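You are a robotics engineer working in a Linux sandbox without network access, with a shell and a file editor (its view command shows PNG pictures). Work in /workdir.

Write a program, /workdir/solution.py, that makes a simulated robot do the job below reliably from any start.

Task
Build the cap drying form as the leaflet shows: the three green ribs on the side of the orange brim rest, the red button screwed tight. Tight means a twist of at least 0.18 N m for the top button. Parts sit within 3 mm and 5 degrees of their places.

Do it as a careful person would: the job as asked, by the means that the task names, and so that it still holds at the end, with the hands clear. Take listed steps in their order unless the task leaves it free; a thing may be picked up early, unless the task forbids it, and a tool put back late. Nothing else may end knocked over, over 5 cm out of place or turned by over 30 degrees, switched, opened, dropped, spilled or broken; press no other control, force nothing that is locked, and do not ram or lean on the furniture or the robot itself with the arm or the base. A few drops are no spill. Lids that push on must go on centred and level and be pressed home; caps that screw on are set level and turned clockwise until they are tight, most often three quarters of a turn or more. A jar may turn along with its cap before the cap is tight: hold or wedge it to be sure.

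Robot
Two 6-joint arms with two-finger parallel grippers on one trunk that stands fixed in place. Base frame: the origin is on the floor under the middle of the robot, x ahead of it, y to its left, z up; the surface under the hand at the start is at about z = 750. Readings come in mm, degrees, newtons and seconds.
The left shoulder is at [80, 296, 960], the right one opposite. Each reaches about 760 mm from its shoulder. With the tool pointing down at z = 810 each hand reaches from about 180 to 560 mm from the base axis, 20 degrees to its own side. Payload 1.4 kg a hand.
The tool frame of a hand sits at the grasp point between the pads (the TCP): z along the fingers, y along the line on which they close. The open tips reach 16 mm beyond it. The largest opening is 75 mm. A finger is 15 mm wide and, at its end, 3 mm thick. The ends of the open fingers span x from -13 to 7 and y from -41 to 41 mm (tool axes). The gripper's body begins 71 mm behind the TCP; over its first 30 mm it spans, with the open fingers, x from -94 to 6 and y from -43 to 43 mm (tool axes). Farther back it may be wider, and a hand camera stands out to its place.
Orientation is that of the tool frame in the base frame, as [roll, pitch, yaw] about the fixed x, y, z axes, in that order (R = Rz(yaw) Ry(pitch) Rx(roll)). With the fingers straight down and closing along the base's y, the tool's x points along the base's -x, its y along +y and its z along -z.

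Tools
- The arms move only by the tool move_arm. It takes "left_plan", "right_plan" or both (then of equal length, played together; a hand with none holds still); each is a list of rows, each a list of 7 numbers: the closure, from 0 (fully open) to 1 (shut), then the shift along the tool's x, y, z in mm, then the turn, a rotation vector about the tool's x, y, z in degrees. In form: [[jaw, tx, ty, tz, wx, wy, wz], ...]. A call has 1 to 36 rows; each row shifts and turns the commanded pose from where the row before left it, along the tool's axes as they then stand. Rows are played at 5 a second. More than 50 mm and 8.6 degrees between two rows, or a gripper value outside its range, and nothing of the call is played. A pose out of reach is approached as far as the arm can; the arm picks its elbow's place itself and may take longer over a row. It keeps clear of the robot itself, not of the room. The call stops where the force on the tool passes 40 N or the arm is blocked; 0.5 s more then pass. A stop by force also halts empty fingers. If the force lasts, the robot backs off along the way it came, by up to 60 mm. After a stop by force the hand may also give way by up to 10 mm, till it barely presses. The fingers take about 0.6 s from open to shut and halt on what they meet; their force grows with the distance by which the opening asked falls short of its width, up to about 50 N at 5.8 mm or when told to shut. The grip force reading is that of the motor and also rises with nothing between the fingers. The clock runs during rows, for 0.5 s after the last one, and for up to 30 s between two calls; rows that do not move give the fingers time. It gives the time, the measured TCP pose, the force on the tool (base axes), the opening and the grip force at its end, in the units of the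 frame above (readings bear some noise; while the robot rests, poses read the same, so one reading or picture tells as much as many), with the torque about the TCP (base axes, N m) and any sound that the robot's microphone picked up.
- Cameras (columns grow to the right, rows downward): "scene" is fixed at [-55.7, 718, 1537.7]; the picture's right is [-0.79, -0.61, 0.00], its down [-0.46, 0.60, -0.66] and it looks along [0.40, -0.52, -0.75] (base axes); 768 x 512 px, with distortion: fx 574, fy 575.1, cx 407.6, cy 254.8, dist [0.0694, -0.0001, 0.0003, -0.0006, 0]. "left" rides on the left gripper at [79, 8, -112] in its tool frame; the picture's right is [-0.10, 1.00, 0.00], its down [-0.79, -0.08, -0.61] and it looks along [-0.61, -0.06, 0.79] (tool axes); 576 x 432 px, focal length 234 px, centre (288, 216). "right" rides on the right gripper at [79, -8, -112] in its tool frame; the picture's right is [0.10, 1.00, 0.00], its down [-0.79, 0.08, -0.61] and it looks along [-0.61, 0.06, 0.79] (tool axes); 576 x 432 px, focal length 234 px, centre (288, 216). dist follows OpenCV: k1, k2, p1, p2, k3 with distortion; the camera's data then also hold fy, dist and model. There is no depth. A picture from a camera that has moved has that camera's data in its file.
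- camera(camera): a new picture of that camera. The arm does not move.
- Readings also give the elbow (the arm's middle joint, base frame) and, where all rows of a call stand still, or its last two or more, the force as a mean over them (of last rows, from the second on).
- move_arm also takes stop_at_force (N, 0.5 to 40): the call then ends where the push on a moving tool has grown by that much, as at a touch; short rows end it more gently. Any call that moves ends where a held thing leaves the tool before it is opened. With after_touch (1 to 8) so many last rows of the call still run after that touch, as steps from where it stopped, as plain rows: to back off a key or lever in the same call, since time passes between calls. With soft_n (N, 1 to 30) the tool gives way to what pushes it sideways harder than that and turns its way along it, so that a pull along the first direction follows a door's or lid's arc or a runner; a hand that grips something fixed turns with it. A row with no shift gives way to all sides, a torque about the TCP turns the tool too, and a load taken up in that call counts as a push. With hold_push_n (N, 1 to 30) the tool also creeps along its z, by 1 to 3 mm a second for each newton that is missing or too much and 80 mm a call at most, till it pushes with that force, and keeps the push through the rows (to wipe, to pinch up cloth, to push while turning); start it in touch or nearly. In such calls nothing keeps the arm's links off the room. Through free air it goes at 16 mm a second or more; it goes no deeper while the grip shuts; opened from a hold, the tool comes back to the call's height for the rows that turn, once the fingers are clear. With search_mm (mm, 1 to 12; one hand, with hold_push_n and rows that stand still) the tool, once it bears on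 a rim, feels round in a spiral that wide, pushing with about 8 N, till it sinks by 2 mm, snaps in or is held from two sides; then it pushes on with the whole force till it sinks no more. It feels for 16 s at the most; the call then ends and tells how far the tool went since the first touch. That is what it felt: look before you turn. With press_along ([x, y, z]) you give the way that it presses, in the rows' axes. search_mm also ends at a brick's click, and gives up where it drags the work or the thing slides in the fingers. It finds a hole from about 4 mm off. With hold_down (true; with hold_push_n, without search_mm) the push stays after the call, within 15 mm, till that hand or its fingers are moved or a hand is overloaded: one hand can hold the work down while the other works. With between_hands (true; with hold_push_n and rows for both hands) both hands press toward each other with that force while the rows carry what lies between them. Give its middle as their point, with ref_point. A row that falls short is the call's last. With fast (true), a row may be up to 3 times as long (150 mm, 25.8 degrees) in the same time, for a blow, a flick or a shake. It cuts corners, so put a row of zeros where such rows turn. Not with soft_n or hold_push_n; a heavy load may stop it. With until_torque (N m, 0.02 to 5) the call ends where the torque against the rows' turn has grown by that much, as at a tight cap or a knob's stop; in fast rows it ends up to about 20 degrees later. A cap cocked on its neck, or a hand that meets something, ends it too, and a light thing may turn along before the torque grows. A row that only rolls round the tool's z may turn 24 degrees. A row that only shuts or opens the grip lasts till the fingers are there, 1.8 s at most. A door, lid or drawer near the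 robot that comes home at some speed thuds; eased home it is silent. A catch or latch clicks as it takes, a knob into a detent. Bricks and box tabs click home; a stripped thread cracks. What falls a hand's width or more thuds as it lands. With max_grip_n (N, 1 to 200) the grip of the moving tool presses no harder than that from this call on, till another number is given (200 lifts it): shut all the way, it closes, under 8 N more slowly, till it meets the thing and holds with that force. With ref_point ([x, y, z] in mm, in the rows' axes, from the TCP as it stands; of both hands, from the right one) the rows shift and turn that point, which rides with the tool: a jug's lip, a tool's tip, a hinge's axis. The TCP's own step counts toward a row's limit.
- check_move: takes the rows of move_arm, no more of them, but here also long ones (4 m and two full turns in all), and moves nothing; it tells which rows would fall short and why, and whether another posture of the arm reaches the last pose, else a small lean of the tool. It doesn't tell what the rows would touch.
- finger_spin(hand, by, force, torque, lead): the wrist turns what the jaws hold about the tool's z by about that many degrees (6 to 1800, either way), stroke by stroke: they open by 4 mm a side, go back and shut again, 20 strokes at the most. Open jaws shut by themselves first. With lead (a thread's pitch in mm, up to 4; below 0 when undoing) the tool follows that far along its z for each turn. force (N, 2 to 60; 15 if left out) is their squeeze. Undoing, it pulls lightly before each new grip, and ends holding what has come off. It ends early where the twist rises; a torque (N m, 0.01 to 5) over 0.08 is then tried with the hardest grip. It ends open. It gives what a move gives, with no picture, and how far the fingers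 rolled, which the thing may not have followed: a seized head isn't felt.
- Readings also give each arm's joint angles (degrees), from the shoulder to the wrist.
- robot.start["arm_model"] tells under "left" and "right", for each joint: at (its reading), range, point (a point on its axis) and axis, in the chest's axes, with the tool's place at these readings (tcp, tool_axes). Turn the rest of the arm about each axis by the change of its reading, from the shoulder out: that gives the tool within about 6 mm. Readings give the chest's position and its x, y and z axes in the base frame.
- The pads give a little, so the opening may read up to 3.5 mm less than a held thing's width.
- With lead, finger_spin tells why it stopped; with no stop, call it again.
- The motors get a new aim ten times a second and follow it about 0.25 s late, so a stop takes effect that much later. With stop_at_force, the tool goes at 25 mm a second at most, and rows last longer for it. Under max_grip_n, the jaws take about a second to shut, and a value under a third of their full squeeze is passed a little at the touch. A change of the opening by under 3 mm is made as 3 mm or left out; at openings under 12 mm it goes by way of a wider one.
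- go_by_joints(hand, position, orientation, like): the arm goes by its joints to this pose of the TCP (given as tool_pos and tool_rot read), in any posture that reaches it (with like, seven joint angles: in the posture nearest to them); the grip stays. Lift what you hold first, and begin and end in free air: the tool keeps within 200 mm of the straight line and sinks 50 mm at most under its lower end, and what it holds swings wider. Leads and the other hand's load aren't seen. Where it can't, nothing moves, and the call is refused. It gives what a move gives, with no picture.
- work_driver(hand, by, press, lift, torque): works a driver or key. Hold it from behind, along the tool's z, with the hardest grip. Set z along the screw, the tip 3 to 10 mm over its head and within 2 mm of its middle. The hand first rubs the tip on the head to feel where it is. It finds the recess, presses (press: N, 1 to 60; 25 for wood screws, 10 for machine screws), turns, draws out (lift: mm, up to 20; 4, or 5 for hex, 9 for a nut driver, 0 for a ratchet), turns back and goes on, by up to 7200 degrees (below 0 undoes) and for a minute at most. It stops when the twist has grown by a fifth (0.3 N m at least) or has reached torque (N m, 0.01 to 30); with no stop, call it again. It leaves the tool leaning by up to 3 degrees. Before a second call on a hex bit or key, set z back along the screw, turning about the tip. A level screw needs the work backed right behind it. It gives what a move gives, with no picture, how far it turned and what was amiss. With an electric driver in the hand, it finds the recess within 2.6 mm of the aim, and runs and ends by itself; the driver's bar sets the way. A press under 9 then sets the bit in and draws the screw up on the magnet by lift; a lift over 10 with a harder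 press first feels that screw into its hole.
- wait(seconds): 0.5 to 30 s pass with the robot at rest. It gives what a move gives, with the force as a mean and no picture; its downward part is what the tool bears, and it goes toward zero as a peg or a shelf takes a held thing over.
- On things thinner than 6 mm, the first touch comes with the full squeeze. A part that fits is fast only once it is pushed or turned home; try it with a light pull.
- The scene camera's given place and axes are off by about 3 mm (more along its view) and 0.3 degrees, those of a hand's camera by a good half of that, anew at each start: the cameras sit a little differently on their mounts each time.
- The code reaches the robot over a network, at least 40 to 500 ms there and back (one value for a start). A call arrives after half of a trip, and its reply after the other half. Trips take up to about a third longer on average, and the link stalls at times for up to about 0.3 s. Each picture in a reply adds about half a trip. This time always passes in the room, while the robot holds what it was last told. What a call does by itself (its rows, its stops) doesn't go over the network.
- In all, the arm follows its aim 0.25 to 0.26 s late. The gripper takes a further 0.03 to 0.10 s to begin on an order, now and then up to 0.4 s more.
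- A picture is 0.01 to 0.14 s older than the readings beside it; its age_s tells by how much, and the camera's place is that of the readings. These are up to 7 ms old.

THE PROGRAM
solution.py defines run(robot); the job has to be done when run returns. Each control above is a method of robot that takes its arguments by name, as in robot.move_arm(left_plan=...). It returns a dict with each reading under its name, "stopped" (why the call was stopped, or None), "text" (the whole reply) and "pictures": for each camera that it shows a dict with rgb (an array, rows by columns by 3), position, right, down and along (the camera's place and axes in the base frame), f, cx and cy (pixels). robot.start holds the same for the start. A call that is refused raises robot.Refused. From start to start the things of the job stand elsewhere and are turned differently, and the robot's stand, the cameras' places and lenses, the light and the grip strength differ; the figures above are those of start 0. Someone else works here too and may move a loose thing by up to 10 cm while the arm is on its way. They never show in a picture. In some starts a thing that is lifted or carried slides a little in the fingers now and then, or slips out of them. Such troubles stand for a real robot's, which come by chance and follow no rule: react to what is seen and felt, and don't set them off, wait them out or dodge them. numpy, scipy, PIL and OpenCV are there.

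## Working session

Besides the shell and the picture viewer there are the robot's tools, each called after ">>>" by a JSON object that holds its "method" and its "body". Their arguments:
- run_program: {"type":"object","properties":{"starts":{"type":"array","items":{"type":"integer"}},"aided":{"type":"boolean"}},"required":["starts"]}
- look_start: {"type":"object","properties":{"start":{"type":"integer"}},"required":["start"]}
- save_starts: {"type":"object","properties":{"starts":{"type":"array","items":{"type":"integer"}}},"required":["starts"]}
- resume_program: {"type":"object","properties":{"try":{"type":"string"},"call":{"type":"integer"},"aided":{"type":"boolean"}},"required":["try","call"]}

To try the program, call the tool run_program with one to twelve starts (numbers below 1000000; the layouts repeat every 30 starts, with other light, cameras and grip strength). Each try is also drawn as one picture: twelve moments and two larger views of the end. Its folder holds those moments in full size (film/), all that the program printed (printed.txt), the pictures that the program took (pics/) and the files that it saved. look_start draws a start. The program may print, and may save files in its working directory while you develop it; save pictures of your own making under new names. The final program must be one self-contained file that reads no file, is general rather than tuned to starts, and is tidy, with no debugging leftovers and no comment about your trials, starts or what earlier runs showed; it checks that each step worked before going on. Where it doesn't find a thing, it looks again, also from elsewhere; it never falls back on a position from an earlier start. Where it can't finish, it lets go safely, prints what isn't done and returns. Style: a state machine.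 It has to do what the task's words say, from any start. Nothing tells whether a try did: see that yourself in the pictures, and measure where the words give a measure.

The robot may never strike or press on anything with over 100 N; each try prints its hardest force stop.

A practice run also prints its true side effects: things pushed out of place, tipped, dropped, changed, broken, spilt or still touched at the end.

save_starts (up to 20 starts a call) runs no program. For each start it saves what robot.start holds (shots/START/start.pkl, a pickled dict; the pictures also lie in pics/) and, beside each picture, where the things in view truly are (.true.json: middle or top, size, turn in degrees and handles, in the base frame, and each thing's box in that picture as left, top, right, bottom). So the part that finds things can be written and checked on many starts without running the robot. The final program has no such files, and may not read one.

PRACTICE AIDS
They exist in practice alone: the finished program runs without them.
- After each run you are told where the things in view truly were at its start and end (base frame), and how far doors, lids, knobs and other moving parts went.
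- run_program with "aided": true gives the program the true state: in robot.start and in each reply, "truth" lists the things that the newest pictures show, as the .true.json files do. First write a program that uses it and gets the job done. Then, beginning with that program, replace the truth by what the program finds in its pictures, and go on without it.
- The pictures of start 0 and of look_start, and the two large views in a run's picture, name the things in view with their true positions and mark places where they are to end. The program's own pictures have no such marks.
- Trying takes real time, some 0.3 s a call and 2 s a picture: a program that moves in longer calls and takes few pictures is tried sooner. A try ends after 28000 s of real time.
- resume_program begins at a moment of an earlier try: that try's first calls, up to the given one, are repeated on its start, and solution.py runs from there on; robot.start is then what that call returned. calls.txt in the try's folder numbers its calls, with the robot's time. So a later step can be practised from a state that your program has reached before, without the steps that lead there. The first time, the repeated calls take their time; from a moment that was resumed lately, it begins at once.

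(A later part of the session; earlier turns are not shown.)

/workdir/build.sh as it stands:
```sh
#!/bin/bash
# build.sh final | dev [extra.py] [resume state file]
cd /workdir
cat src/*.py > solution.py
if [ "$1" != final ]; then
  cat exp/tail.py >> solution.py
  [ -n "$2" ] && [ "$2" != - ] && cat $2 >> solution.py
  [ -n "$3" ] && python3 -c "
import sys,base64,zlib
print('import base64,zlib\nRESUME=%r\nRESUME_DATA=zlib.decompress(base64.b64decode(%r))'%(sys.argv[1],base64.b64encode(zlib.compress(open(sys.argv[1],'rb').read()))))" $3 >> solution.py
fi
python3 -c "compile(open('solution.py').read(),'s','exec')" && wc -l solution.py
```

```bash
cd /workdir; cat exp/tail.py exp/x1.py exp/lg.py exp/mo.py exp/smoke.py
```

```text
# ======================= development tail
import os, pickle, sys, time, traceback
np.set_printoptions(precision=2, suppress=True, linewidth=200)
cv2.setNumThreads(1)
class Proxy:
    def __init__(s, robot, n=0): s._r, s.n, s.clock, s.start, s.Refused, s.truth = robot, n, 0, robot.start, robot.Refused, None
    def __getattr__(s, k):
        f = getattr(s._r, k)
        def g(**a):
            try: r = f(**a)
            except s.Refused as e: log('REFUSED', k, e); raise
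            s.n += 1; s.clock = r.get('clock', s.clock); s.truth = r.get('truth', s.truth)
            t = r['text']
            if k not in ('camera', 'move_arm') or r.get('stopped') or any(w in t for w in ('sound', 'heard', 'thud', 'click', 'crack', 'reach')) :
                log('  TEXT', k, r.get('stopped'), ' | '.join(l for l in t.split('\n') if not l.startswith(('left_', 'right_', 'chest', 'clock')))[:400])
            return r
        return g
LOG = open('log.txt', 'w'); MOVES = open('moves.pkl', 'wb'); R = None; J = None
def log(*a): print(f'{R.n:4d} {R.clock:5.0f}', *a, file=LOG, flush=True)
def rel():
    m, w = J.move, J.world
    if not m or m.parent not in w.parent or m.name not in w.parent or np.abs(J.offset()[:2]).max() > 30: return ''
    return f" rel{J.offset()}"
def who():
    f, out = sys._getframe(2), []
    while f and len(out) < 2:
        if f.f_code.co_name in ('g', 'run'): break
        if f.f_code.co_name not in ('guide', 'send', 'follow', 'travel_to', 'look', '<lambda>'): out.append(f.f_code.co_name)
        f = f.f_back
    return '<'.join(out)
_send = Arm.send
def send(s, aims, **o):
    a0, q0, aims = s.aim.copy(), s.joints.copy(), list(aims)
    r = _send(s, aims, **o)
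    pickle.dump(dict(n=R.n, hand=s.hand, who=who(), a0=a0, q0=q0, aims=np.array(aims), q=s.joints, stop=r, F=s.reply[s.hand + '_force'], M=s.reply[s.hand + '_torque'], held=[n for n in s.world.parent if s.world.parent[n] == s.hand], w=s.world.width[s.hand]), MOVES); MOVES.flush()
    log(f"{s.hand[0]} {who()} n{len(aims)} tcp{s.pose[:3, 3].round(0)} lag{s.aim - s.joints - s.bias} F{np.array(s.reply[s.hand + '_force'])} w{s.world.width[s.hand]}" + rel(), r or '')
    return r
Arm.send = send
def overlay(w, pic, names):
    raw = pic.raw; im = np.clip(255 * (raw / np.percentile(raw, 99.5)) ** 0.75, 0, 255).astype(np.uint8); f = 2
    im = cv2.resize(im, None, fx=f, fy=f, interpolation=cv2.INTER_CUBIC); C = w.camera(pic)[0]; oc = w.occluders()
    for n in names:
        if n not in w.parent: continue
        e = w.edges(w.shape[n], w.pose(n), pic, C, oc)
        if len(e.index) == 0: continue
        off, q = pic.measure(e, np.zeros(2), 1.0)
        for p, o, qq in zip(e.pixel, off, q):
            cv2.circle(im, tuple(np.int32(((p + .5) * f - .5) * 8)), 7, (0, 255, 0) if abs(o) < .8 and qq > .2 else (255, 0, 0), -1, cv2.LINE_AA, 3)
    os.makedirs('ov', exist_ok=True); cv2.imwrite(f'ov/{R.n:04d}.jpg', im[:, :, ::-1], [cv2.IMWRITE_JPEG_QUALITY, 88])
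def wdump(w):
    d = {k: v for k, v in vars(w).items() if k != 'shape'}
    d['shape'] = {n: next((k for k, v in SHAPES.items() if v is sh), None) or (sh.rows.astype(np.float32), [x.corners for x in sh.solids]) for n, sh in w.shape.items()}
    return d
_update = Eyes.update
def update(s, pic, names):
    os.makedirs('w', exist_ok=True)
    pickle.dump(dict(world=wdump(s.world), names=list(names), cam=pic.name, raw=cv2.imencode('.png', np.uint8(pic.raw))[1], given=pic.given, focal=pic.focal, centre=pic.centre, dist=pic.dist,
                     table=np.median(np.vstack(s.table_samples[pic.name] + [np.full((1, 3), 90.)]), 0), truth=R.truth), open(f'w/{R.n:04d}.pkl', 'wb'))
    fits = _update(s, pic, names); overlay(s.world, pic, names)
    log(f"see {pic.name[0]} {who()}", ' '.join(f"{n}:{f.score:.2f}/{f.surprise:.1f}/{f.count}" if f else n + ':-' for n, f in zip(names, fits)) + rel(), f"doubt {J.misfit(s.world):.2f}" if rel() else '')
    return fits
Eyes.update = update
_search = Eyes.search
def search(s, pic, name, *a, **k):
    f = _search(s, pic, name, *a, **k)
    if f: log('  found', name, f'{f.score:.2f}', s.world.pose(name)[:3, 3].round(0), round(yaw(s.world.pose(name)))); overlay(s.world, pic, list(s.world.parent))
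    return f
Eyes.search = search
SKIP = ('robot', 'world', 'eyes', 'arms', 'lenses')
def plain(v): return ('Move', tuple(v)) if isinstance(v, Move) else v
def dump(job, state):
    os.makedirs('st', exist_ok=True)
    pickle.dump(dict(world=wdump(job.world), state=state, table=dict(job.eyes.table_samples), votes=job.eyes.votes, job={k: plain(v) for k, v in vars(job).items() if k not in SKIP and k not in STATES},
                     arms={h: {k: v for k, v in vars(a).items() if k not in ('robot', 'world', 'reply')} for h, a in job.arms.items()},
                     lenses={h: {k: v for k, v in vars(p).items() if k != 'raw'} for h, p in job.lenses.items()}, reply={k: v for k, v in job.arms['left'].reply.items() if k != 'pictures'}), open(f'st/{R.n:04d}.pkl', 'wb'))
def wload(d):
    w = World.__new__(World); vars(w).update(d); w.shape = {n: SHAPES.get(k, SHAPES['board']) if isinstance(k, str) else functools.reduce(Shape.solid, k[1], Shape().extend(k[0])) for n, k in d['shape'].items()}; return w
def restore(robot, d):
    job = Job.__new__(Job); job.robot = robot; job.world = wload(d['world']); job.eyes = Eyes(robot, job.world); job.eyes.table_samples.update(d['table']); job.eyes.votes = d.get('votes', {})
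    job.arms = {h: Arm(robot, job.world, h) for h in SIDE}; job.lenses = {}
    for h in SIDE:
        vars(job.arms[h]).update(d['arms'][h]); job.arms[h].reply = d['reply']; p = job.lenses[h] = Picture.__new__(Picture); vars(p).update(d['lenses'][h])
    for k, v in JOB_DEFAULTS().items(): setattr(job, k, v)
    for k, v in d['job'].items(): setattr(job, k, Move(*v[1]) if isinstance(v, tuple) and v[:1] == ('Move',) else v)
    return job
def JOB_DEFAULTS(): return {}
def watch_(job, name):
    f = getattr(job, name)
    def g():
        dump(job, name); m = job.move
        log('=== STATE', name, '' if not m else f"{m.name} {m.hand} tilt{math.degrees(math.acos(-m.grasp[2, 2])):.0f} lift{m.lift:.0f} slot{m.slot} cost{m.cost:.1f}", f'cpu{time.process_time():.0f}')
        if STOP(job, name): raise SystemExit
        try: return f()
        except Trouble as e: log('TROUBLE', e); print(R.n, name + ':', e); raise
    g.__name__ = name; setattr(job, name, g)
STATES = 'begin survey take_post drag plan pick carry align insert lower release verify screw regrip tighten finish recover inspect give_up'.split()
RESUME = None; FIRST = None
def STOP(job, name): return False
def run(robot):
    global R, J
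    R = Proxy(robot, int(RESUME[-8:-4]) if RESUME else 0)
    if RESUME: d = pickle.loads(RESUME_DATA); J = restore(R, d)
    else: J = Job(R)
    for n in STATES:
        if hasattr(J, n): watch_(J, n)
    try: J.run(getattr(J, FIRST or (d['state'] if RESUME else 'begin')))
    except SystemExit: print('stopped by dev')
    except Exception as e:
        log(traceback.format_exc()); print('EXC', repr(e)[:200])
    log('END'); print('end at call', R.n, 'clock', R.clock, f'cpu {time.process_time():.0f}')
def tighten(self):
    world, move = self.world, self.move
    arm = self.arms[move.hand]; hand = move.hand
    def tru():
        self.look(hand, 'button'); return [{k: v for k, v in t.items() if k not in ('box', 'size', 'name', 'handles')} for t in R.truth or [] if t['name'] == 'top button']
    log('TRUTH', tru())
    for torque in (0.1, 0.18, 0.25, 0.25, 0.35, 0.5, 0.7, 1.0):
        offset = self.offset(); T = self.target(tr(0, 0, offset[2]) @ rz(offset[5]))
        if len(self.swing(T, -1)) < 9: self.regrip(); offset = self.offset(); T = self.target(tr(0, 0, offset[2]) @ rz(offset[5]))
        arm.jaws(0, max_grip_n=200); F = world.pose('foot'); y0 = self.offset()[5]
        stop = arm.send([q + arm.bias for q in arm.readings([F @ rz(-a) @ inv(F) @ T for a in np.arange(1, 36)])], until_torque=torque)
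        r = arm.reply; M = np.array(r[hand + '_torque']) + np.cross((arm.pose[:3, 3] - F[:3, 3]) / 1000, r[hand + '_force'])
        log('TWIST', torque, stop, f'turned {wrap(self.offset()[5] - y0):.1f} M {M}')
        arm.guide([arm.joints], trust=0); log('TRUTH', tru())
    arm.jaws(45); world.rebase('button', 'foot'); self.withdraw(arm); self.placed['button'] = None
    return self.finish
Job.tighten = tighten
import sys,re
run,a,b=sys.argv[1],int(sys.argv[2]),int(sys.argv[3]);pat=sys.argv[4] if len(sys.argv)>4 else ''
import glob
for l in open(glob.glob(f'/workdir/runs/*{run}/log.txt')[0]):
    m=re.match(r'\s*(\d+)\s+(\d+) (.*)',l)
    if not m:
        if not pat: print(l.rstrip()[:150])
        continue
    if a<=int(m[1])<=b and re.search(pat,l):
        t=re.sub(r'\s+',' ',m[3]);t=re.sub(r'<(run|[a-z_]*exec|<module>|main|_[a-z_]*)\b\S*','',t).replace('[ ','[').replace(' ]',']')
        t=re.sub(r'tcp\[(-?\d+)\. (-?\d+)\. (-?\d+)\.\]',r'@\1,\2,\3',t)
        if 'L' not in sys.argv[5:]: t=re.sub(r' lag\[[^\]]*\]','',t)
        t=re.sub(r'-?\d+\.\d\d+(?=[ \]])',lambda x:f'{float(x[0]):.1f}',t) if 'L' not in sys.argv[5:] and 'see' not in t else t
        print(m[1],t[:230])
import sys,glob,cv2;sys.path.insert(0,'/workdir/exp')
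from mont import *
# mo.py run scale x0,y0,x1,y1|- cols calls...
run,f,box,cols=sys.argv[1],float(sys.argv[2]),sys.argv[3],int(sys.argv[4]);d=glob.glob(f'/workdir/runs/*{run}')[0];ims=[]
for c in sys.argv[5:]:
    im=cv2.imread(f'{d}/ov/{int(c):04d}.jpg')[:,:,::-1]
    if box!='-': x0,y0,x1,y1=map(int,box.split(','));im=im[2*y0:2*y1,2*x0:2*x1]
    ims.append(cv2.resize(im,None,fx=f/2,fy=f/2,interpolation=cv2.INTER_AREA))
mont(ims,cols,'/workdir/v/m.png',sys.argv[5:])
# kinematic dry run of solution.py (dev build) with ideal eyes
import sys,os,json,pickle,time
src=open('/workdir/solution.py').read()
exec(compile(src.replace("open('log.txt', 'w')","None").replace("open('moves.pkl', 'wb')","open('/dev/null','wb')"),'solution.py','exec'))
exec(open('/workdir/exp/dev.py').read())
def all_truth(s):
    out=[]
    for c in ('scene','left','right'):
        for t in json.load(open(f'/workdir/shots/{s}/pics/000_{c}.true.json'))['things']:
            if not any(u['name']==t['name'] and np.linalg.norm(np.subtract(u['centre'],t['centre']))<3 for u in out): out.append(t)
    return out
class Fake:
    class Refused(Exception): pass
    def __init__(s,k):
        s.start=pickle.load(open(f'/workdir/shots/{k}/start.pkl','rb'));s.q={h:read_joints(s.start,h) for h in SIDE};s.T={h:fk(h,s.q[h]) for h in SIDE};s.w={h:75. for h in SIDE};s.t=0;s.tw=0
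    def reply(s):
        r=dict(clock=s.t,stopped=None,text='')
        for h in SIDE:
            T=fk(h,s.q[h]);r.update({h+'_tool_pos':T[:3,3].tolist(),h+'_tool_rot':Rotation.from_matrix(T[:3,:3]).as_euler('xyz',degrees=True).tolist(),h+'_joint angles':np.insert(s.q[h],2,0).tolist(),h+'_force':[0.,0,0],h+'_torque':[0.,0,0],h+'_gripper_width':s.w[h],h+'_finger_force':0.})
        return r
    def go(s,h):
        a=ik(h,s.T[h]);assert joint_margin(a)>-.5,('reach',a);s.q[h]=a
    def move_arm(s,left_plan=None,right_plan=None,**o):
        for h,p in(('left',left_plan),('right',right_plan)):
            for row in p or []:
                assert np.linalg.norm(row[1:4])<=50 and np.linalg.norm(row[4:])<=8.6 and 0<=row[0]<=1,row
                s.T[h]=s.T[h]@from_vec(np.array(row[1:]));s.go(h);s.w[h]=75*(1-row[0]) if row[0]<1 else GRIP_WIDTH[kind(J.move.name)]-.5;s.t+=.2
        s.t+=.8;r=s.reply()
        if 'until_torque' in o:
            s.tw+=1
            if J.offset()[2]<.3: r['stopped']='torque'
        return r
    def go_by_joints(s,hand,position,orientation):
        s.T[hand]=tr(position);s.T[hand][:3,:3]=Rotation.from_euler('xyz',orientation,degrees=True).as_matrix();s.go(hand);return s.reply()
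    def camera(s,camera): s.t+=.4;return dict(pictures={camera:s.start['pictures'][camera]},text='')
    def wait(s,seconds): s.t+=seconds;return s.reply()
def ideal(s,pic,name,near=False):
    e,G=s.view(pic,name)
    if len(e.index)<MIN_EDGE_POINTS: return None
    t=s.twin();t.foresee(pic,[name]);return Fit(.9,0,len(e.index),s.x.copy(),s.P-t.P)
World.fit=ideal
def isearch(s,pic,name,rests,spread,shape=None):
    w=s.world
    if name not in TP: TP[name]=TP['rib board'] if name=='board' else tr(next(t['centre'] for t in all_truth(K) if NAMES.get(t['name'])==name))@tr(0,0,-6)@rx(25)
    w.put(name,TP[name],np.array(spread)*.3,shape=shape);f=w.fit(pic,name)
    if f is None or f.count<20: w.forget(name);return None
    w.accept(f);return f
Eyes.search=isearch
Eyes.tell_turn=lambda *a: False
def overlay(*a): pass
def one(k):
    global TP,LOG,K;K=k
    d=f'/tmp/smoke/{k}';os.makedirs(d,exist_ok=True);os.chdir(d);LOG=open('log.txt','w');TP=truth_poses(all_truth(k));print(k,end=': ');run(Fake(k));sys.stdout.flush()
def upd(s,pic,names):
    fits=_update(s,pic,names);log(f"see {pic.name[0]} {who()}",' '.join(f"{n}:{f.count}" if f else n+':-' for n,f in zip(names,fits)),f"doubt {J.misfit(s.world):.2f}" if rel() else '');return fits
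Eyes.update=upd
if __name__=='__main__':
    from multiprocessing import Pool
    with Pool(2,maxtasksperchild=1) as p: p.map(one,[int(a) for a in sys.argv[1:]] or range(30),1)
```

```bash
cd /workdir; cat src/40_world.py src/55_eyes.py
```

```text
# ---------------------------------------------------------------- the estimate of the world

MIN_EDGE_POINTS, GOOD_FIT, MAX_SURPRISE = 12, 0.5, 6.0
EDGE_NOISE, EDGE_BIAS, EDGE_COUNT = 0.4, 0.15, 40

# An arm's errors: six joint offsets, the wrist's sag, a shift of its base and the slack in its first gear.
ARM_SPREAD = np.array([0.7, 0.5, 0.5, 2.8, 1.6, 3.5, 0.3, 1.8, 1.8, 2.2, 0.08])
ARM_MEAN = np.array([0, 0, 0, 0, 0, 0, 0.35, 0, 0, -1.3, 0])
DRIFT_SPREAD, DRIFT_LENGTH = np.array([0.7, 0.7, 0.7, 0.22, 0.22, 0.22]), 25.0
WRIST_MASSES = [(3, 0.45, [20, 0, -50]), (4, 0.4, [0, 0, 0]), (5, 0.7, [-5, 0, -70])]


def error_terms(hand, q):
    """How the true joint angles differ from the readings for each of the arm's errors."""
    frames, terms = chain(hand, q), np.eye(6, len(ARM_SPREAD))
    forward = unit(-SIDE[hand] * q[0])
    terms[3, 6] = sum(0.00981 * mass * (apply(frames[k], centre) - frames[3][:3, 3]) @ forward
                      for k, mass, centre in WRIST_MASSES)
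    terms[0, 10] = 1
    return terms


@functools.lru_cache(maxsize=None)
def base_terms(hand):
    """How the arm's base seems shifted for each of its errors; the readings are nearly true ahead of the shoulder."""
    q = ik(hand, tool(arm_base(hand) + [340, 0, -110], 0, 0))
    terms = np.eye(3, len(ARM_SPREAD), 7)
    terms[:, :7] = -jacobian(hand, chain(hand, q))[:3] @ error_terms(hand, q)[:, :7]
    return terms


def spatial(T):
    """Maps a small local shift and turn (mm, degrees) of the frame T to a twist about the origin."""
    R, G = T[:3, :3], np.zeros((6, 6))
    G[:3, :3] = R
    G[3:, 3:] = np.radians(R)
    G[:3, 3:] = np.cross(T[:3, 3], G[3:, 3:].T).T
    return G


def visible(picture, C, points, occluders):
    shown = np.ones(len(points), bool)
    for owner, F, solid, margin in occluders:
        back = inv(F)
        eye = apply(back, C[:3, 3])
        if shown.any() and (owner != picture.name or solid.distance(eye[None])[0] > 5):
            shown[shown] = ~solid.hides(eye, apply(back, points[shown]), margin)
    return shown


Fit = collections.namedtuple('Fit', 'score surprise count state gained')


class Edges:
    """The points of a thing's edges that a camera should see."""


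class World:
    """Kalman filter over the things' poses, the arms' errors and the cameras' mounts."""

    def __init__(self, reply):
        self.block, self.x, self.P = {}, np.zeros(0), np.zeros((0, 0))
        self.parent, self.base = {}, {}
        self.joints, self.width, self.mount, self.shape = {}, {}, {}, {}
        self.add('scene', [2.5, 2.5, 5, 0.25, 0.25, 0.25])
        for hand in SIDE:
            self.add(hand + ' arm', ARM_SPREAD)
            self.x[self.block[hand + ' arm']] = ARM_MEAN
            self.add(hand + ' drift', DRIFT_SPREAD)
            self.add(hand + ' mount', [1.5, 1.5, 2.5, 0.2, 0.2, 0.2])
            self.mount[hand] = inv(read_pose(reply, hand)) @ Picture(hand, reply['pictures'][hand]).given
        self.follow(reply)

    def add(self, name, spread):
        """Starts a part of the state afresh."""
        if name not in self.block:
            n, m = len(self.x), len(spread)
            self.block[name] = slice(n, n + m)
            self.x, self.P = np.pad(self.x, (0, m)), np.pad(self.P, (0, m))
        b = self.block[name]
        self.x[b], self.P[b, :], self.P[:, b] = 0, 0, 0
        self.P[b, b] = np.diag(np.square(spread, dtype=float))

    def loosen(self, name, spread, frame=None):
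        """Adds doubt about where a thing is: in its own axes, or about the origin and in the axes of a frame."""
        A = np.eye(6) if frame is None else np.linalg.solve(spatial(self.pose(name)), spatial(frame))
        self.P[self.block[name], self.block[name]] += A @ np.diag(np.square(spread, dtype=float)) @ A.T

    def put(self, name, pose, spread, parent=None, shape=None):
        """Sets where a thing is believed to be, and what it moves with."""
        self.parent[name], self.shape[name] = parent, shape or shape_of(name)
        self.base[name] = pose if parent is None else inv(self.pose(parent)) @ pose
        self.add(name, spread)

    def rebase(self, name, parent, turn_=np.eye(4)):
        """Makes a thing move with another from now on, and keeps what is known of it. Its frame may be turned."""
        pose, G = self.pose(name) @ turn_, self.twists(name) - (0 if parent is None else self.twists(parent))
        M = np.eye(len(self.x))
        M[self.block[name]] = np.linalg.solve(spatial(pose), G)
        self.parent[name], self.base[name] = parent, pose if parent is None else inv(self.pose(parent)) @ pose
        self.x[self.block[name]], self.P = 0, M @ self.P @ M.T

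    def confine(self, name, other, pose, frame, spread):
        """Takes in that another thing holds this one at the pose, within the spread about and along a frame's axes."""
        G = np.linalg.solve(spatial(frame), self.twists(name) - self.twists(other))
        gain = np.linalg.solve(G @ self.P @ G.T + np.diag(np.square(spread)), G @ self.P).T
        self.x = self.x + gain @ to_vec(inv(frame) @ pose @ inv(self.pose(name)) @ frame)
        self.P = self.P - gain @ G @ self.P

    def twin(self):
        """A copy to try things on."""
        twin = copy.copy(self)
        vars(twin).update({key: value.copy() for key, value in vars(self).items()})
        return twin

    def forget(self, name):
        for child in [child for child in self.parent if self.parent[child] == name]:
            self.forget(child)
        self.parent.pop(name, None)

    def fade(self, block, keep, spread):
        self.x[block] *= keep
        self.P[block, :] *= keep
        self.P[:, block] *= keep
        self.P[block, block] += np.diag(np.square(spread) * (1 - keep * keep))

    def follow(self, reply, moved=None):
        """Takes in new readings after a hand has moved."""
        for hand in SIDE:
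            self.turn_joints(hand, read_joints(reply, hand), hand == moved)
            self.width[hand] = reply[hand + '_gripper_width']

    def turn_joints(self, hand, q, shaken=True):
        """The part of a hand's error that its model misses fades as it travels."""
        keep = math.exp(-np.linalg.norm(q - self.joints.get(hand, q)) / DRIFT_LENGTH)
        self.fade(self.block[hand + ' drift'], keep, DRIFT_SPREAD)
        if shaken:
            self.fade(slice(self.block[hand + ' arm'].stop - 1, self.block[hand + ' arm'].stop), 0.5, ARM_SPREAD[-1:])
        self.joints[hand] = q

    def reading_for(self, hand, T):
        """The joint readings at which the tool truly has this pose, or None."""
        asked = T
        for _ in range(3):
            q = ik(hand, asked)
            if q is None:
                return None
            asked = asked @ inv(self.true_tool(hand, q)) @ T
        return ik(hand, asked)

    def holder(self, name):
        """The hand or the loose thing that the named thing moves with in the end."""
        return name if self.parent.get(name) is None else self.holder(self.parent[name])

    def true_chain(self, hand, q):
        errors = self.x[self.block[hand + ' arm']]
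        shift = tr(base_terms(hand) @ errors)
        return [shift @ F for F in chain(hand, q + error_terms(hand, q) @ errors)]

    def true_tool(self, hand, q):
        return self.true_chain(hand, q)[-1] @ from_vec(self.x[self.block[hand + ' drift']])

    def pose(self, name):
        if name in SIDE:
            return self.true_tool(name, self.joints[name])
        T = self.base[name] @ from_vec(self.x[self.block[name]])
        return T if self.parent[name] is None else self.pose(self.parent[name]) @ T

    def twists(self, name):
        """How the named frame moves with the state."""
        if name in SIDE:
            G, frames = np.zeros((6, len(self.x))), self.true_chain(name, self.joints[name])
            axes = np.radians(joint_axes(name, frames))
            per_joint = np.c_[np.cross([F[:3, 3] for F in frames[:6]], axes), axes].T
            G[:, self.block[name + ' arm']] = per_joint @ error_terms(name, self.joints[name])
            G[:3, self.block[name + ' arm']] += base_terms(name)
            G[:, self.block[name + ' drift']] = spatial(frames[-1])
            return G
        G = np.zeros((6, len(self.x))) if self.parent[name] is None else self.twists(self.parent[name])
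        G[:, self.block[name]] += spatial(self.pose(name))
        return G

    def camera(self, picture):
        """The camera's pose, and how it moves with the state."""
        if picture.name in SIDE:
            b, G = self.block[picture.name + ' mount'], self.twists(picture.name)
            C = self.pose(picture.name) @ self.mount[picture.name] @ from_vec(self.x[b])
        else:
            b, G = self.block['scene'], np.zeros((6, len(self.x)))
            C = picture.given @ from_vec(self.x[b])
        G[:, b] += spatial(C)
        return C, G

    def doubt(self, name, other, frame):
        """The covariance of a thing's pose relative to another, about the origin and in the axes of a frame."""
        G = np.linalg.solve(spatial(frame), self.twists(name) - self.twists(other))
        return G @ self.P @ G.T

    def occluders(self):
        """(name, pose, solid, margin) of all that can hide something."""
        out = [('shelf', np.eye(4), SHELF, 0.0)]
        for name in self.parent:
            T = self.pose(name)
            out += [(name, T, solid, -0.4) for solid in self.shape[name].solids]
        for hand in SIDE:
            frames, T = self.true_chain(hand, self.joints[hand]), self.pose(hand)
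            out += [(hand, T @ place, solid, 1.5) for place, solid in hand_solids(hand, self.width[hand])]
            out += [(hand, frames[k], solid, 3.0) for k, solid in LINKS]
        return out

    @staticmethod
    def edges(shape, T, picture, C, occluders):
        """The edge points of a shape at the pose T that the camera at C should see."""
        sight = normalised(apply(inv(T), C[:3, 3]) - shape.points)
        first, second = (shape.first * sight).sum(1), (shape.second * sight).sum(1)
        outline = (first > 0) != (second > 0)
        pick = np.flatnonzero(outline | (shape.sharp & (first > 0) & (second > 0)))
        local = inv(C) @ T
        X = apply(local, shape.points[pick])
        pixel = picture.project(X)
        tangent = picture.project(X + 0.1 * shape.along[pick] @ local[:3, :3].T) - pixel
        span = np.linalg.norm(tangent, axis=1) * 10 * shape.length[pick]
        keep = (X[:, 2] > 25) & picture.inside(pixel) & (np.diff(np.floor(np.cumsum(span) / 2.5), prepend=0) > 0)
        pick, X, pixel, tangent = pick[keep], X[keep], pixel[keep], tangent[keep]
        world = apply(C, X)
        shown = visible(picture, C, world, occluders)
        edges = Edges()
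        pick, X, edges.pixel, edges.world = pick[shown], X[shown], pixel[shown], world[shown]
        normal = normalised(tangent[shown][:, ::-1] * [1, -1])
        rim = np.where((np.abs(shape.first[pick, 2]) < 0.5)[:, None], shape.first[pick], shape.second[pick])
        outward = np.where(shape.hole[pick, None], rim, shape.first[pick] + shape.second[pick])
        bulge = picture.project(X + 0.1 * outward @ local[:3, :3].T) - edges.pixel
        edges.normal = normal * np.where((bulge * normal).sum(1) < 0, -1, 1)[:, None]
        edges.index, edges.paint, edges.bounding = pick, shape.paint[pick], (outline | shape.hole)[pick]
        flow = np.stack([np.c_[np.tile(axis, (len(X), 1)), -(X[:, :2] @ axis) / X[:, 2]] / X[:, 2:] @ C[:3, :3].T
                         for axis in np.diag(picture.focal)], 1)
        edges.flow = np.dstack([flow, np.cross(edges.world[:, None], flow)])
        edges.jacobian = np.einsum('ij,ijk->ik', edges.normal, edges.flow)
        return edges

    def view(self, picture, name):
        """The thing's edges in the picture, and how it moves relative to the camera with the state."""
        C, camera = self.camera(picture)
        return self.edges(self.shape[name], self.pose(name), picture, C, self.occluders()), self.twists(name) - camera

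    def starts(self, picture, edges, G):
        """Likely displacements of the edge points, from a coarse search as wide as the estimate's doubt."""
        values, vectors = np.linalg.eigh(G @ self.P @ G.T)
        modes = edges.flow @ (vectors * np.sqrt(values.clip(0)))
        doubt = np.sqrt((modes ** 2).sum(-1)).max()
        if doubt < 1.2:
            return [np.zeros(2)], doubt
        u, sizes, _ = np.linalg.svd((modes - modes.mean(0)).reshape(-1, 6), full_matrices=False)
        warps = [np.zeros_like(edges.pixel)]
        for mode in (u * sizes).T[:2].reshape(2, -1, 2):
            size = np.sqrt((mode ** 2).sum(1).mean())
            if size > 1.2:
                warps = [warp + share * mode for warp in warps
                         for share in ((0, -0.8, 0.8, -1.7, 1.7) if size > 3 else (0, -1.3, 1.3))]
        reach = 2 * math.ceil(min(3 * np.sqrt((modes.mean(0) ** 2).sum(-1)).max() + 1, 44) / 2)
        return picture.best_shifts(edges, reach, warps, 3), doubt

    def refine(self, picture, name, edges, G, shift, spreads):
        """Fits the edges from one start, changing nothing."""
        start = self.x.copy()
        for spread in spreads:
            offset, quality = picture.measure(edges, shift, spread)
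            J = np.c_[edges.jacobian, edges.bounding]
            target = offset + edges.jacobian @ G @ (self.x - start)
            miss = offset - (edges.normal * shift).sum(1)
            PG = self.P @ G.T
            prior = np.pad(G @ PG, (0, 1))
            prior[6, 6] = EDGE_BIAS ** 2
            for scale in (spread, 0.5 * spread, 0.4 * spread):
                weight = quality / (1 + (miss / scale) ** 2) ** 2
                weight = weight / EDGE_NOISE ** 2 / (1 + weight.sum() / EDGE_COUNT)
                H = J.T @ (weight[:, None] * J)
                gain = np.linalg.solve(np.eye(7) + H @ prior, np.c_[H, J.T @ (weight * target)])
                miss = target - J @ prior @ gain[:, 7]
            score = float((np.minimum(quality / 0.25, 1) * np.exp(-0.5 * (miss / 0.7) ** 2)).mean())
            self.x = start + PG @ gain[:6, 7]
            (edges, G), shift = self.view(picture, name), np.zeros(2)
            if len(edges.index) < MIN_EDGE_POINTS:
                score = 0.0
                break
        state, self.x = self.x, start
        surprise = math.sqrt(max(gain[:6, 7] @ prior[:6, :6] @ gain[:6, 7], 0))
        return Fit(score if surprise < MAX_SURPRISE else 0.0, surprise, len(miss), state, PG @ gain[:6, :6] @ PG.T)

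    def fit(self, picture, name, near=False):
        """The best fit of a thing to the picture, or None if too little of it is in view.
        With near, it is looked for only within a few pixels."""
        edges, G = self.view(picture, name)
        if len(edges.index) < MIN_EDGE_POINTS:
            return None
        shifts, doubt = (picture.best_shifts(edges, 4, [np.zeros(2)], 1), 3) if near else self.starts(picture, edges, G)
        spreads = (3.0, 2.0, 1.5, 1.0, 1.0) if doubt > 2.5 else (1.5, 1.0, 1.0)
        fits = [self.refine(picture, name, edges, G, shift, spreads) for shift in shifts or [np.zeros(2)]]
        return max(fits, key=lambda fit: fit.score - 0.005 * fit.surprise ** 2)

    def foresee(self, picture, names):
        """Lessens the doubt as much as good fits of these things to such a picture would."""
        (C, camera), occluders = self.camera(picture), self.occluders()
        for name in names:
            edges = self.edges(self.shape[name], self.pose(name), picture, C, occluders)
            if len(edges.index) >= 2 * MIN_EDGE_POINTS:
                G, J = self.twists(name) - camera, np.c_[edges.jacobian, edges.bounding]
                PG, H = self.P @ G.T, J.T @ J / EDGE_NOISE ** 2 / (2 + len(J) / EDGE_COUNT)
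                prior = np.pad(G @ PG, (0, 1))
                prior[6, 6] = EDGE_BIAS ** 2
                self.P = self.P - PG @ np.linalg.solve(np.eye(7) + H @ prior, H)[:6, :6] @ PG.T

    def accept(self, fit):
        self.x, self.P = fit.state, self.P - (fit.gained + fit.gained.T) / 2


# ---------------------------------------------------------------- looking and finding

SURE_FIT = 0.68
DULL_PAINTS = ('slate', 'black', 'white')
WORK_AREA = np.array([[150, -450], [820, 760]])
TABLE_POINTS = at_height(grid(420, 20) * [0.45, 1] + [440, 130], TABLE_Z)
SQUARE_TURNS = np.arange(0, 90, 3)
PERIOD = {'foot': 90, 'sleeve': 0, 'collar': 0, 'disc': 0, 'button': 0, 'plate': 90}


def turns(name, step):
    """Turns about a thing's z that give all the ways in which it can look different."""
    return [rz(angle) for angle in np.arange(0, PERIOD.get(kind(name), 360) or 1, step)]


def resting_poses(name, anyhow):
    """Poses in which a thing may lie at the origin, and the doubt that goes with them: as it is laid out, or anyhow."""
    level = name in ('board', 'foot')
    poses = [tr(0, 0, TABLE_Z if level else BOARD_Z) @ T for T in turns(name, 15 if name == 'foot' else 8)]
    if level or not anyhow:
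        return poses, np.add(sideways(name, 30, 6), [0, 0, 1, 0.25, 0.25, 0])
    poses = [tr(0, 0, -4) @ T for T in poses]
    if is_rib(name):
        poses = [T @ tr(0, 0, 3) @ rx(side) for T in poses for side in (90, -90)]
    elif not PERIOD.get(name, 360):
        poses += [tr(0, 0, BOARD_Z) @ rz(angle) @ rx(25) for angle in range(0, 360, 45)]
    return poses, np.add(sideways(name, 30, 6), [0, 0, 5, 4, 4, 0])


def sideways(name, shift, turn_):
    """Doubt about a thing that may have slid and turned on what it rests on."""
    return [shift, shift, 0, 0, 0, turn_ if PERIOD.get(kind(name), 360) else 0]


def good(fit):
    return fit is not None and fit.score >= GOOD_FIT


def merit(fit):
    return fit.score - 0.005 * fit.surprise ** 2 if fit else 0.0


class Eyes:
    def __init__(self, robot, world):
        self.robot, self.world = robot, world
        self.table_samples, self.votes = collections.defaultdict(list), {}

    def picture(self, camera, data=None):
        picture = Picture(camera, data or self.robot.camera(camera=camera)['pictures'][camera])
        samples = self.table_samples[camera]
        if sum(map(len, samples)) < 3000:
            samples.append(self.table_in(picture))
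        colours = np.vstack(samples)
        picture.balance(np.median(colours if len(colours) else picture.raw.reshape(-1, 3), 0))
        return picture

    def table_in(self, picture):
        """Colours of the bare table: the bluer, middling bright part of what is seen at its level."""
        C = self.world.camera(picture)[0]
        X = apply(inv(C), TABLE_POINTS)
        pixels = picture.project(X)
        shown = (X[:, 2] > 50) & picture.inside(pixels, 30)
        shown[shown] = visible(picture, C, TABLE_POINTS[shown], self.world.occluders())
        if shown.sum() < 40:
            return np.zeros((0, 3))
        colours = picture.sample(picture.raw, pixels[shown][:, None])[:, 0]
        tones = tone(colours / 90)
        middle = np.median(tones[:, 0])
        blueness = np.where(np.abs(tones[:, 0] - middle) < 0.5, tones[:, 2] - tones[:, 1], -9)
        return colours[blueness > np.percentile(blueness, 85) - 0.12]

    def update(self, picture, names):
        """Fits the named things to the picture. Returns the fits; None for what is hidden."""
        return [self.track(picture, name) for name in names]

    def track(self, picture, name):
        """Fits a thing to the picture, also if it has slid somewhat on the table or in the jaws."""
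        world, holder = self.world, self.world.holder(name)
        fit = world.fit(picture, name)
        if fit and (not good(fit) or fit.surprise > 3.5):
            slid = (name, [4, 0, 4, 0, 8, 0], world.pose(holder)) if holder in SIDE else (holder, sideways(holder, 9, 4))
            twin = world.twin()
            twin.loosen(*slid)
            other = twin.fit(picture, name)
            if merit(other) >= max(SURE_FIT, merit(fit) + 0.03):
                world.loosen(*slid)
                fit = other
        if good(fit):
            world.accept(fit)
        elif fit and fit.count < max(0.5 * len(self.own_edges(picture, name, world.shape[name], world.pose(name)).index), 18):
            return None
        return fit

    def own_edges(self, picture, name, shape, T, others=()):
        """The edges of a shape at the pose T that neither it nor the others hide."""
        own = [(name, T, solid, -0.4) for solid in shape.solids]
        return self.world.edges(shape, T, picture, self.world.camera(picture)[0], own + list(others))

    def reconsider(self, picture, name, changes, spread):
        """Tries other poses of a thing, and keeps the best if it is clearly seen."""
        merits = []
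        for change in changes:
            twin = self.world.twin()
            twin.rebase(name, twin.parent[name], change)
            twin.loosen(name, spread)
            merits.append(merit(twin.fit(picture, name)))
        best = int(np.argmax(merits))
        if merits[best] >= (SURE_FIT if best else GOOD_FIT):
            self.world.rebase(name, self.world.parent[name], changes[best])
            self.world.loosen(name, spread)

    def tell_turn(self, picture, name):
        """Gathers evidence on how the square part of the foot or the plate is turned. Returns whether that has
        changed the belief."""
        world, support = self.world, []
        T, others = world.pose(name), [body for body in world.occluders() if body[0] != name]
        for angle in SQUARE_TURNS:
            edges = self.own_edges(picture, name, SQUARE_PARTS[name], T @ rz(angle - yaw(T)), others)
            offset, quality = picture.measure(edges, np.zeros(2), 1.0) if len(edges.index) > 4 else np.zeros((2, 0))
            support.append((np.minimum(quality / 0.25, 1) * np.exp(-2 * offset ** 2) - 0.35).sum())
        self.votes[name] = self.votes.get(name, 0) + np.array(support)
        changes = np.array([0, 45] if name == 'plate' else range(-42, 46, 3))
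        change = changes[np.interp(yaw(T) + changes, SQUARE_TURNS, self.votes[name], period=90).argmax()]
        if abs(change) > 6:
            world.rebase(name, world.parent[name], rz(change))
            world.loosen(name, sideways(name, 0.5, 1 if name == 'plate' else 4))
        return abs(change) > 6

    def seeds(self, picture, C, shape, height):
        """Places on the table where the picture shows about the right amount of the shape's paints."""
        corners = np.vstack([solid.corners for solid in shape.solids])
        size = math.sqrt(np.ptp(corners[:, 0]) * np.ptp(corners[:, 1]))
        paints = [paint for paint in np.unique(shape.paint) if PAINTS[paint] != 'metal']
        found = []
        for pixel, area in picture.blobs(paints, 3 if size < 80 else 15):
            point = self.on_level(picture, C, pixel, height)
            share = area / (size * picture.focal[0] / np.linalg.norm(point - C[:3, 3])) ** 2
            if 0.06 < share < 4 and self.in_work_area(point):
                found.append((abs(math.log(share / 0.8)), point))
        return [point for _, point in sorted(found, key=lambda seed: seed[0])[:4]]

    @staticmethod
    def on_level(picture, C, pixel, height):
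        ray = C[:3, :3] @ picture.ray(pixel)
        return C[:3, 3] + ray * (height - C[2, 3]) / min(ray[2], -0.01)

    def in_work_area(self, point):
        if not ((point[:2] > WORK_AREA[0]) & (point[:2] < WORK_AREA[1])).all():
            return False
        return 'board' not in self.world.parent or all(
            solid.distance(apply(inv(self.world.pose('board')), [point]))[0] > -10 for solid in KEEP_OUT)

    def search(self, picture, name, rests, spread, shape=None):
        """Looks for a thing anywhere in the picture, lying in one of these poses but for a shift along the table.
        Returns the fit if it is found."""
        world, shape = self.world, shape or shape_of(name)
        world.forget(name)
        C, others = world.camera(picture)[0], world.occluders()
        middle = shape.points[shape.paint != PAINTS.index('metal')].mean(0)
        height, shifts = apply(rests[0], middle)[2], grid(24, 3.0)

        def guesses(seeds, poses):
            found = []
            for seed, rest in itertools.product(seeds, poses):
                edges = self.own_edges(picture, name, shape, tr(*(seed - apply(rest, middle))[:2], 0) @ rest)
                if len(edges.index) >= MIN_EDGE_POINTS:
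                    scores = picture.rate_shifts(edges, 0, shifts, 2.5)
                    pixel = picture.project(apply(inv(C), seed)) + shifts[scores.argmax()]
                    point = self.on_level(picture, C, pixel, height)
                    if picture.inside(pixel, 25) and self.in_work_area(point) and all(
                            solid.distance(apply(inv(F), [point]))[0] > 0 for _, F, solid, _ in others):
                        found.append((scores.max(), point, tr(*(point - apply(rest, middle))[:2], 0) @ rest))
            return sorted(found, key=lambda guess: -guess[0])

        seeds = self.seeds(picture, C, shape, height)
        if PAINTS[shape.paint[0]] in DULL_PAINTS:
            points = np.array([self.on_level(picture, C, pixel, height) for pixel in grid(400, 44) + picture.centre
                               if picture.inside(pixel, 20)])
            points = [point for point in points[visible(picture, C, points, others)] if self.in_work_area(point)]
            seeds += [point for _, point, _ in guesses(points, rests[::len(rests) // 3 + 1])[:4]]
        fits, tried = [], []
        for _, _, T in guesses(seeds, rests):
            if len(tried) < 6 and all(np.abs(to_vec(inv(T) @ other)).max() > 7 for other in tried):
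                tried.append(T)
                world.put(name, T, spread, shape=shape)
                fit = world.fit(picture, name, near=True)
                if fit and fit.count > 0.55 * len(self.own_edges(picture, name, shape, T).index):
                    fits.append((fit, T))
        world.forget(name)
        fit, T = max(fits, key=lambda entry: merit(entry[0]), default=(None, None))
        if fit is None or fit.score < SURE_FIT:
            return None
        world.put(name, T, spread, shape=shape)
        world.accept(fit)
        self.votes.pop(name, None)
        return fit
```

```bash
cd /workdir; ./build.sh dev exp/x1.py
```

```text
2308 solution.py
```

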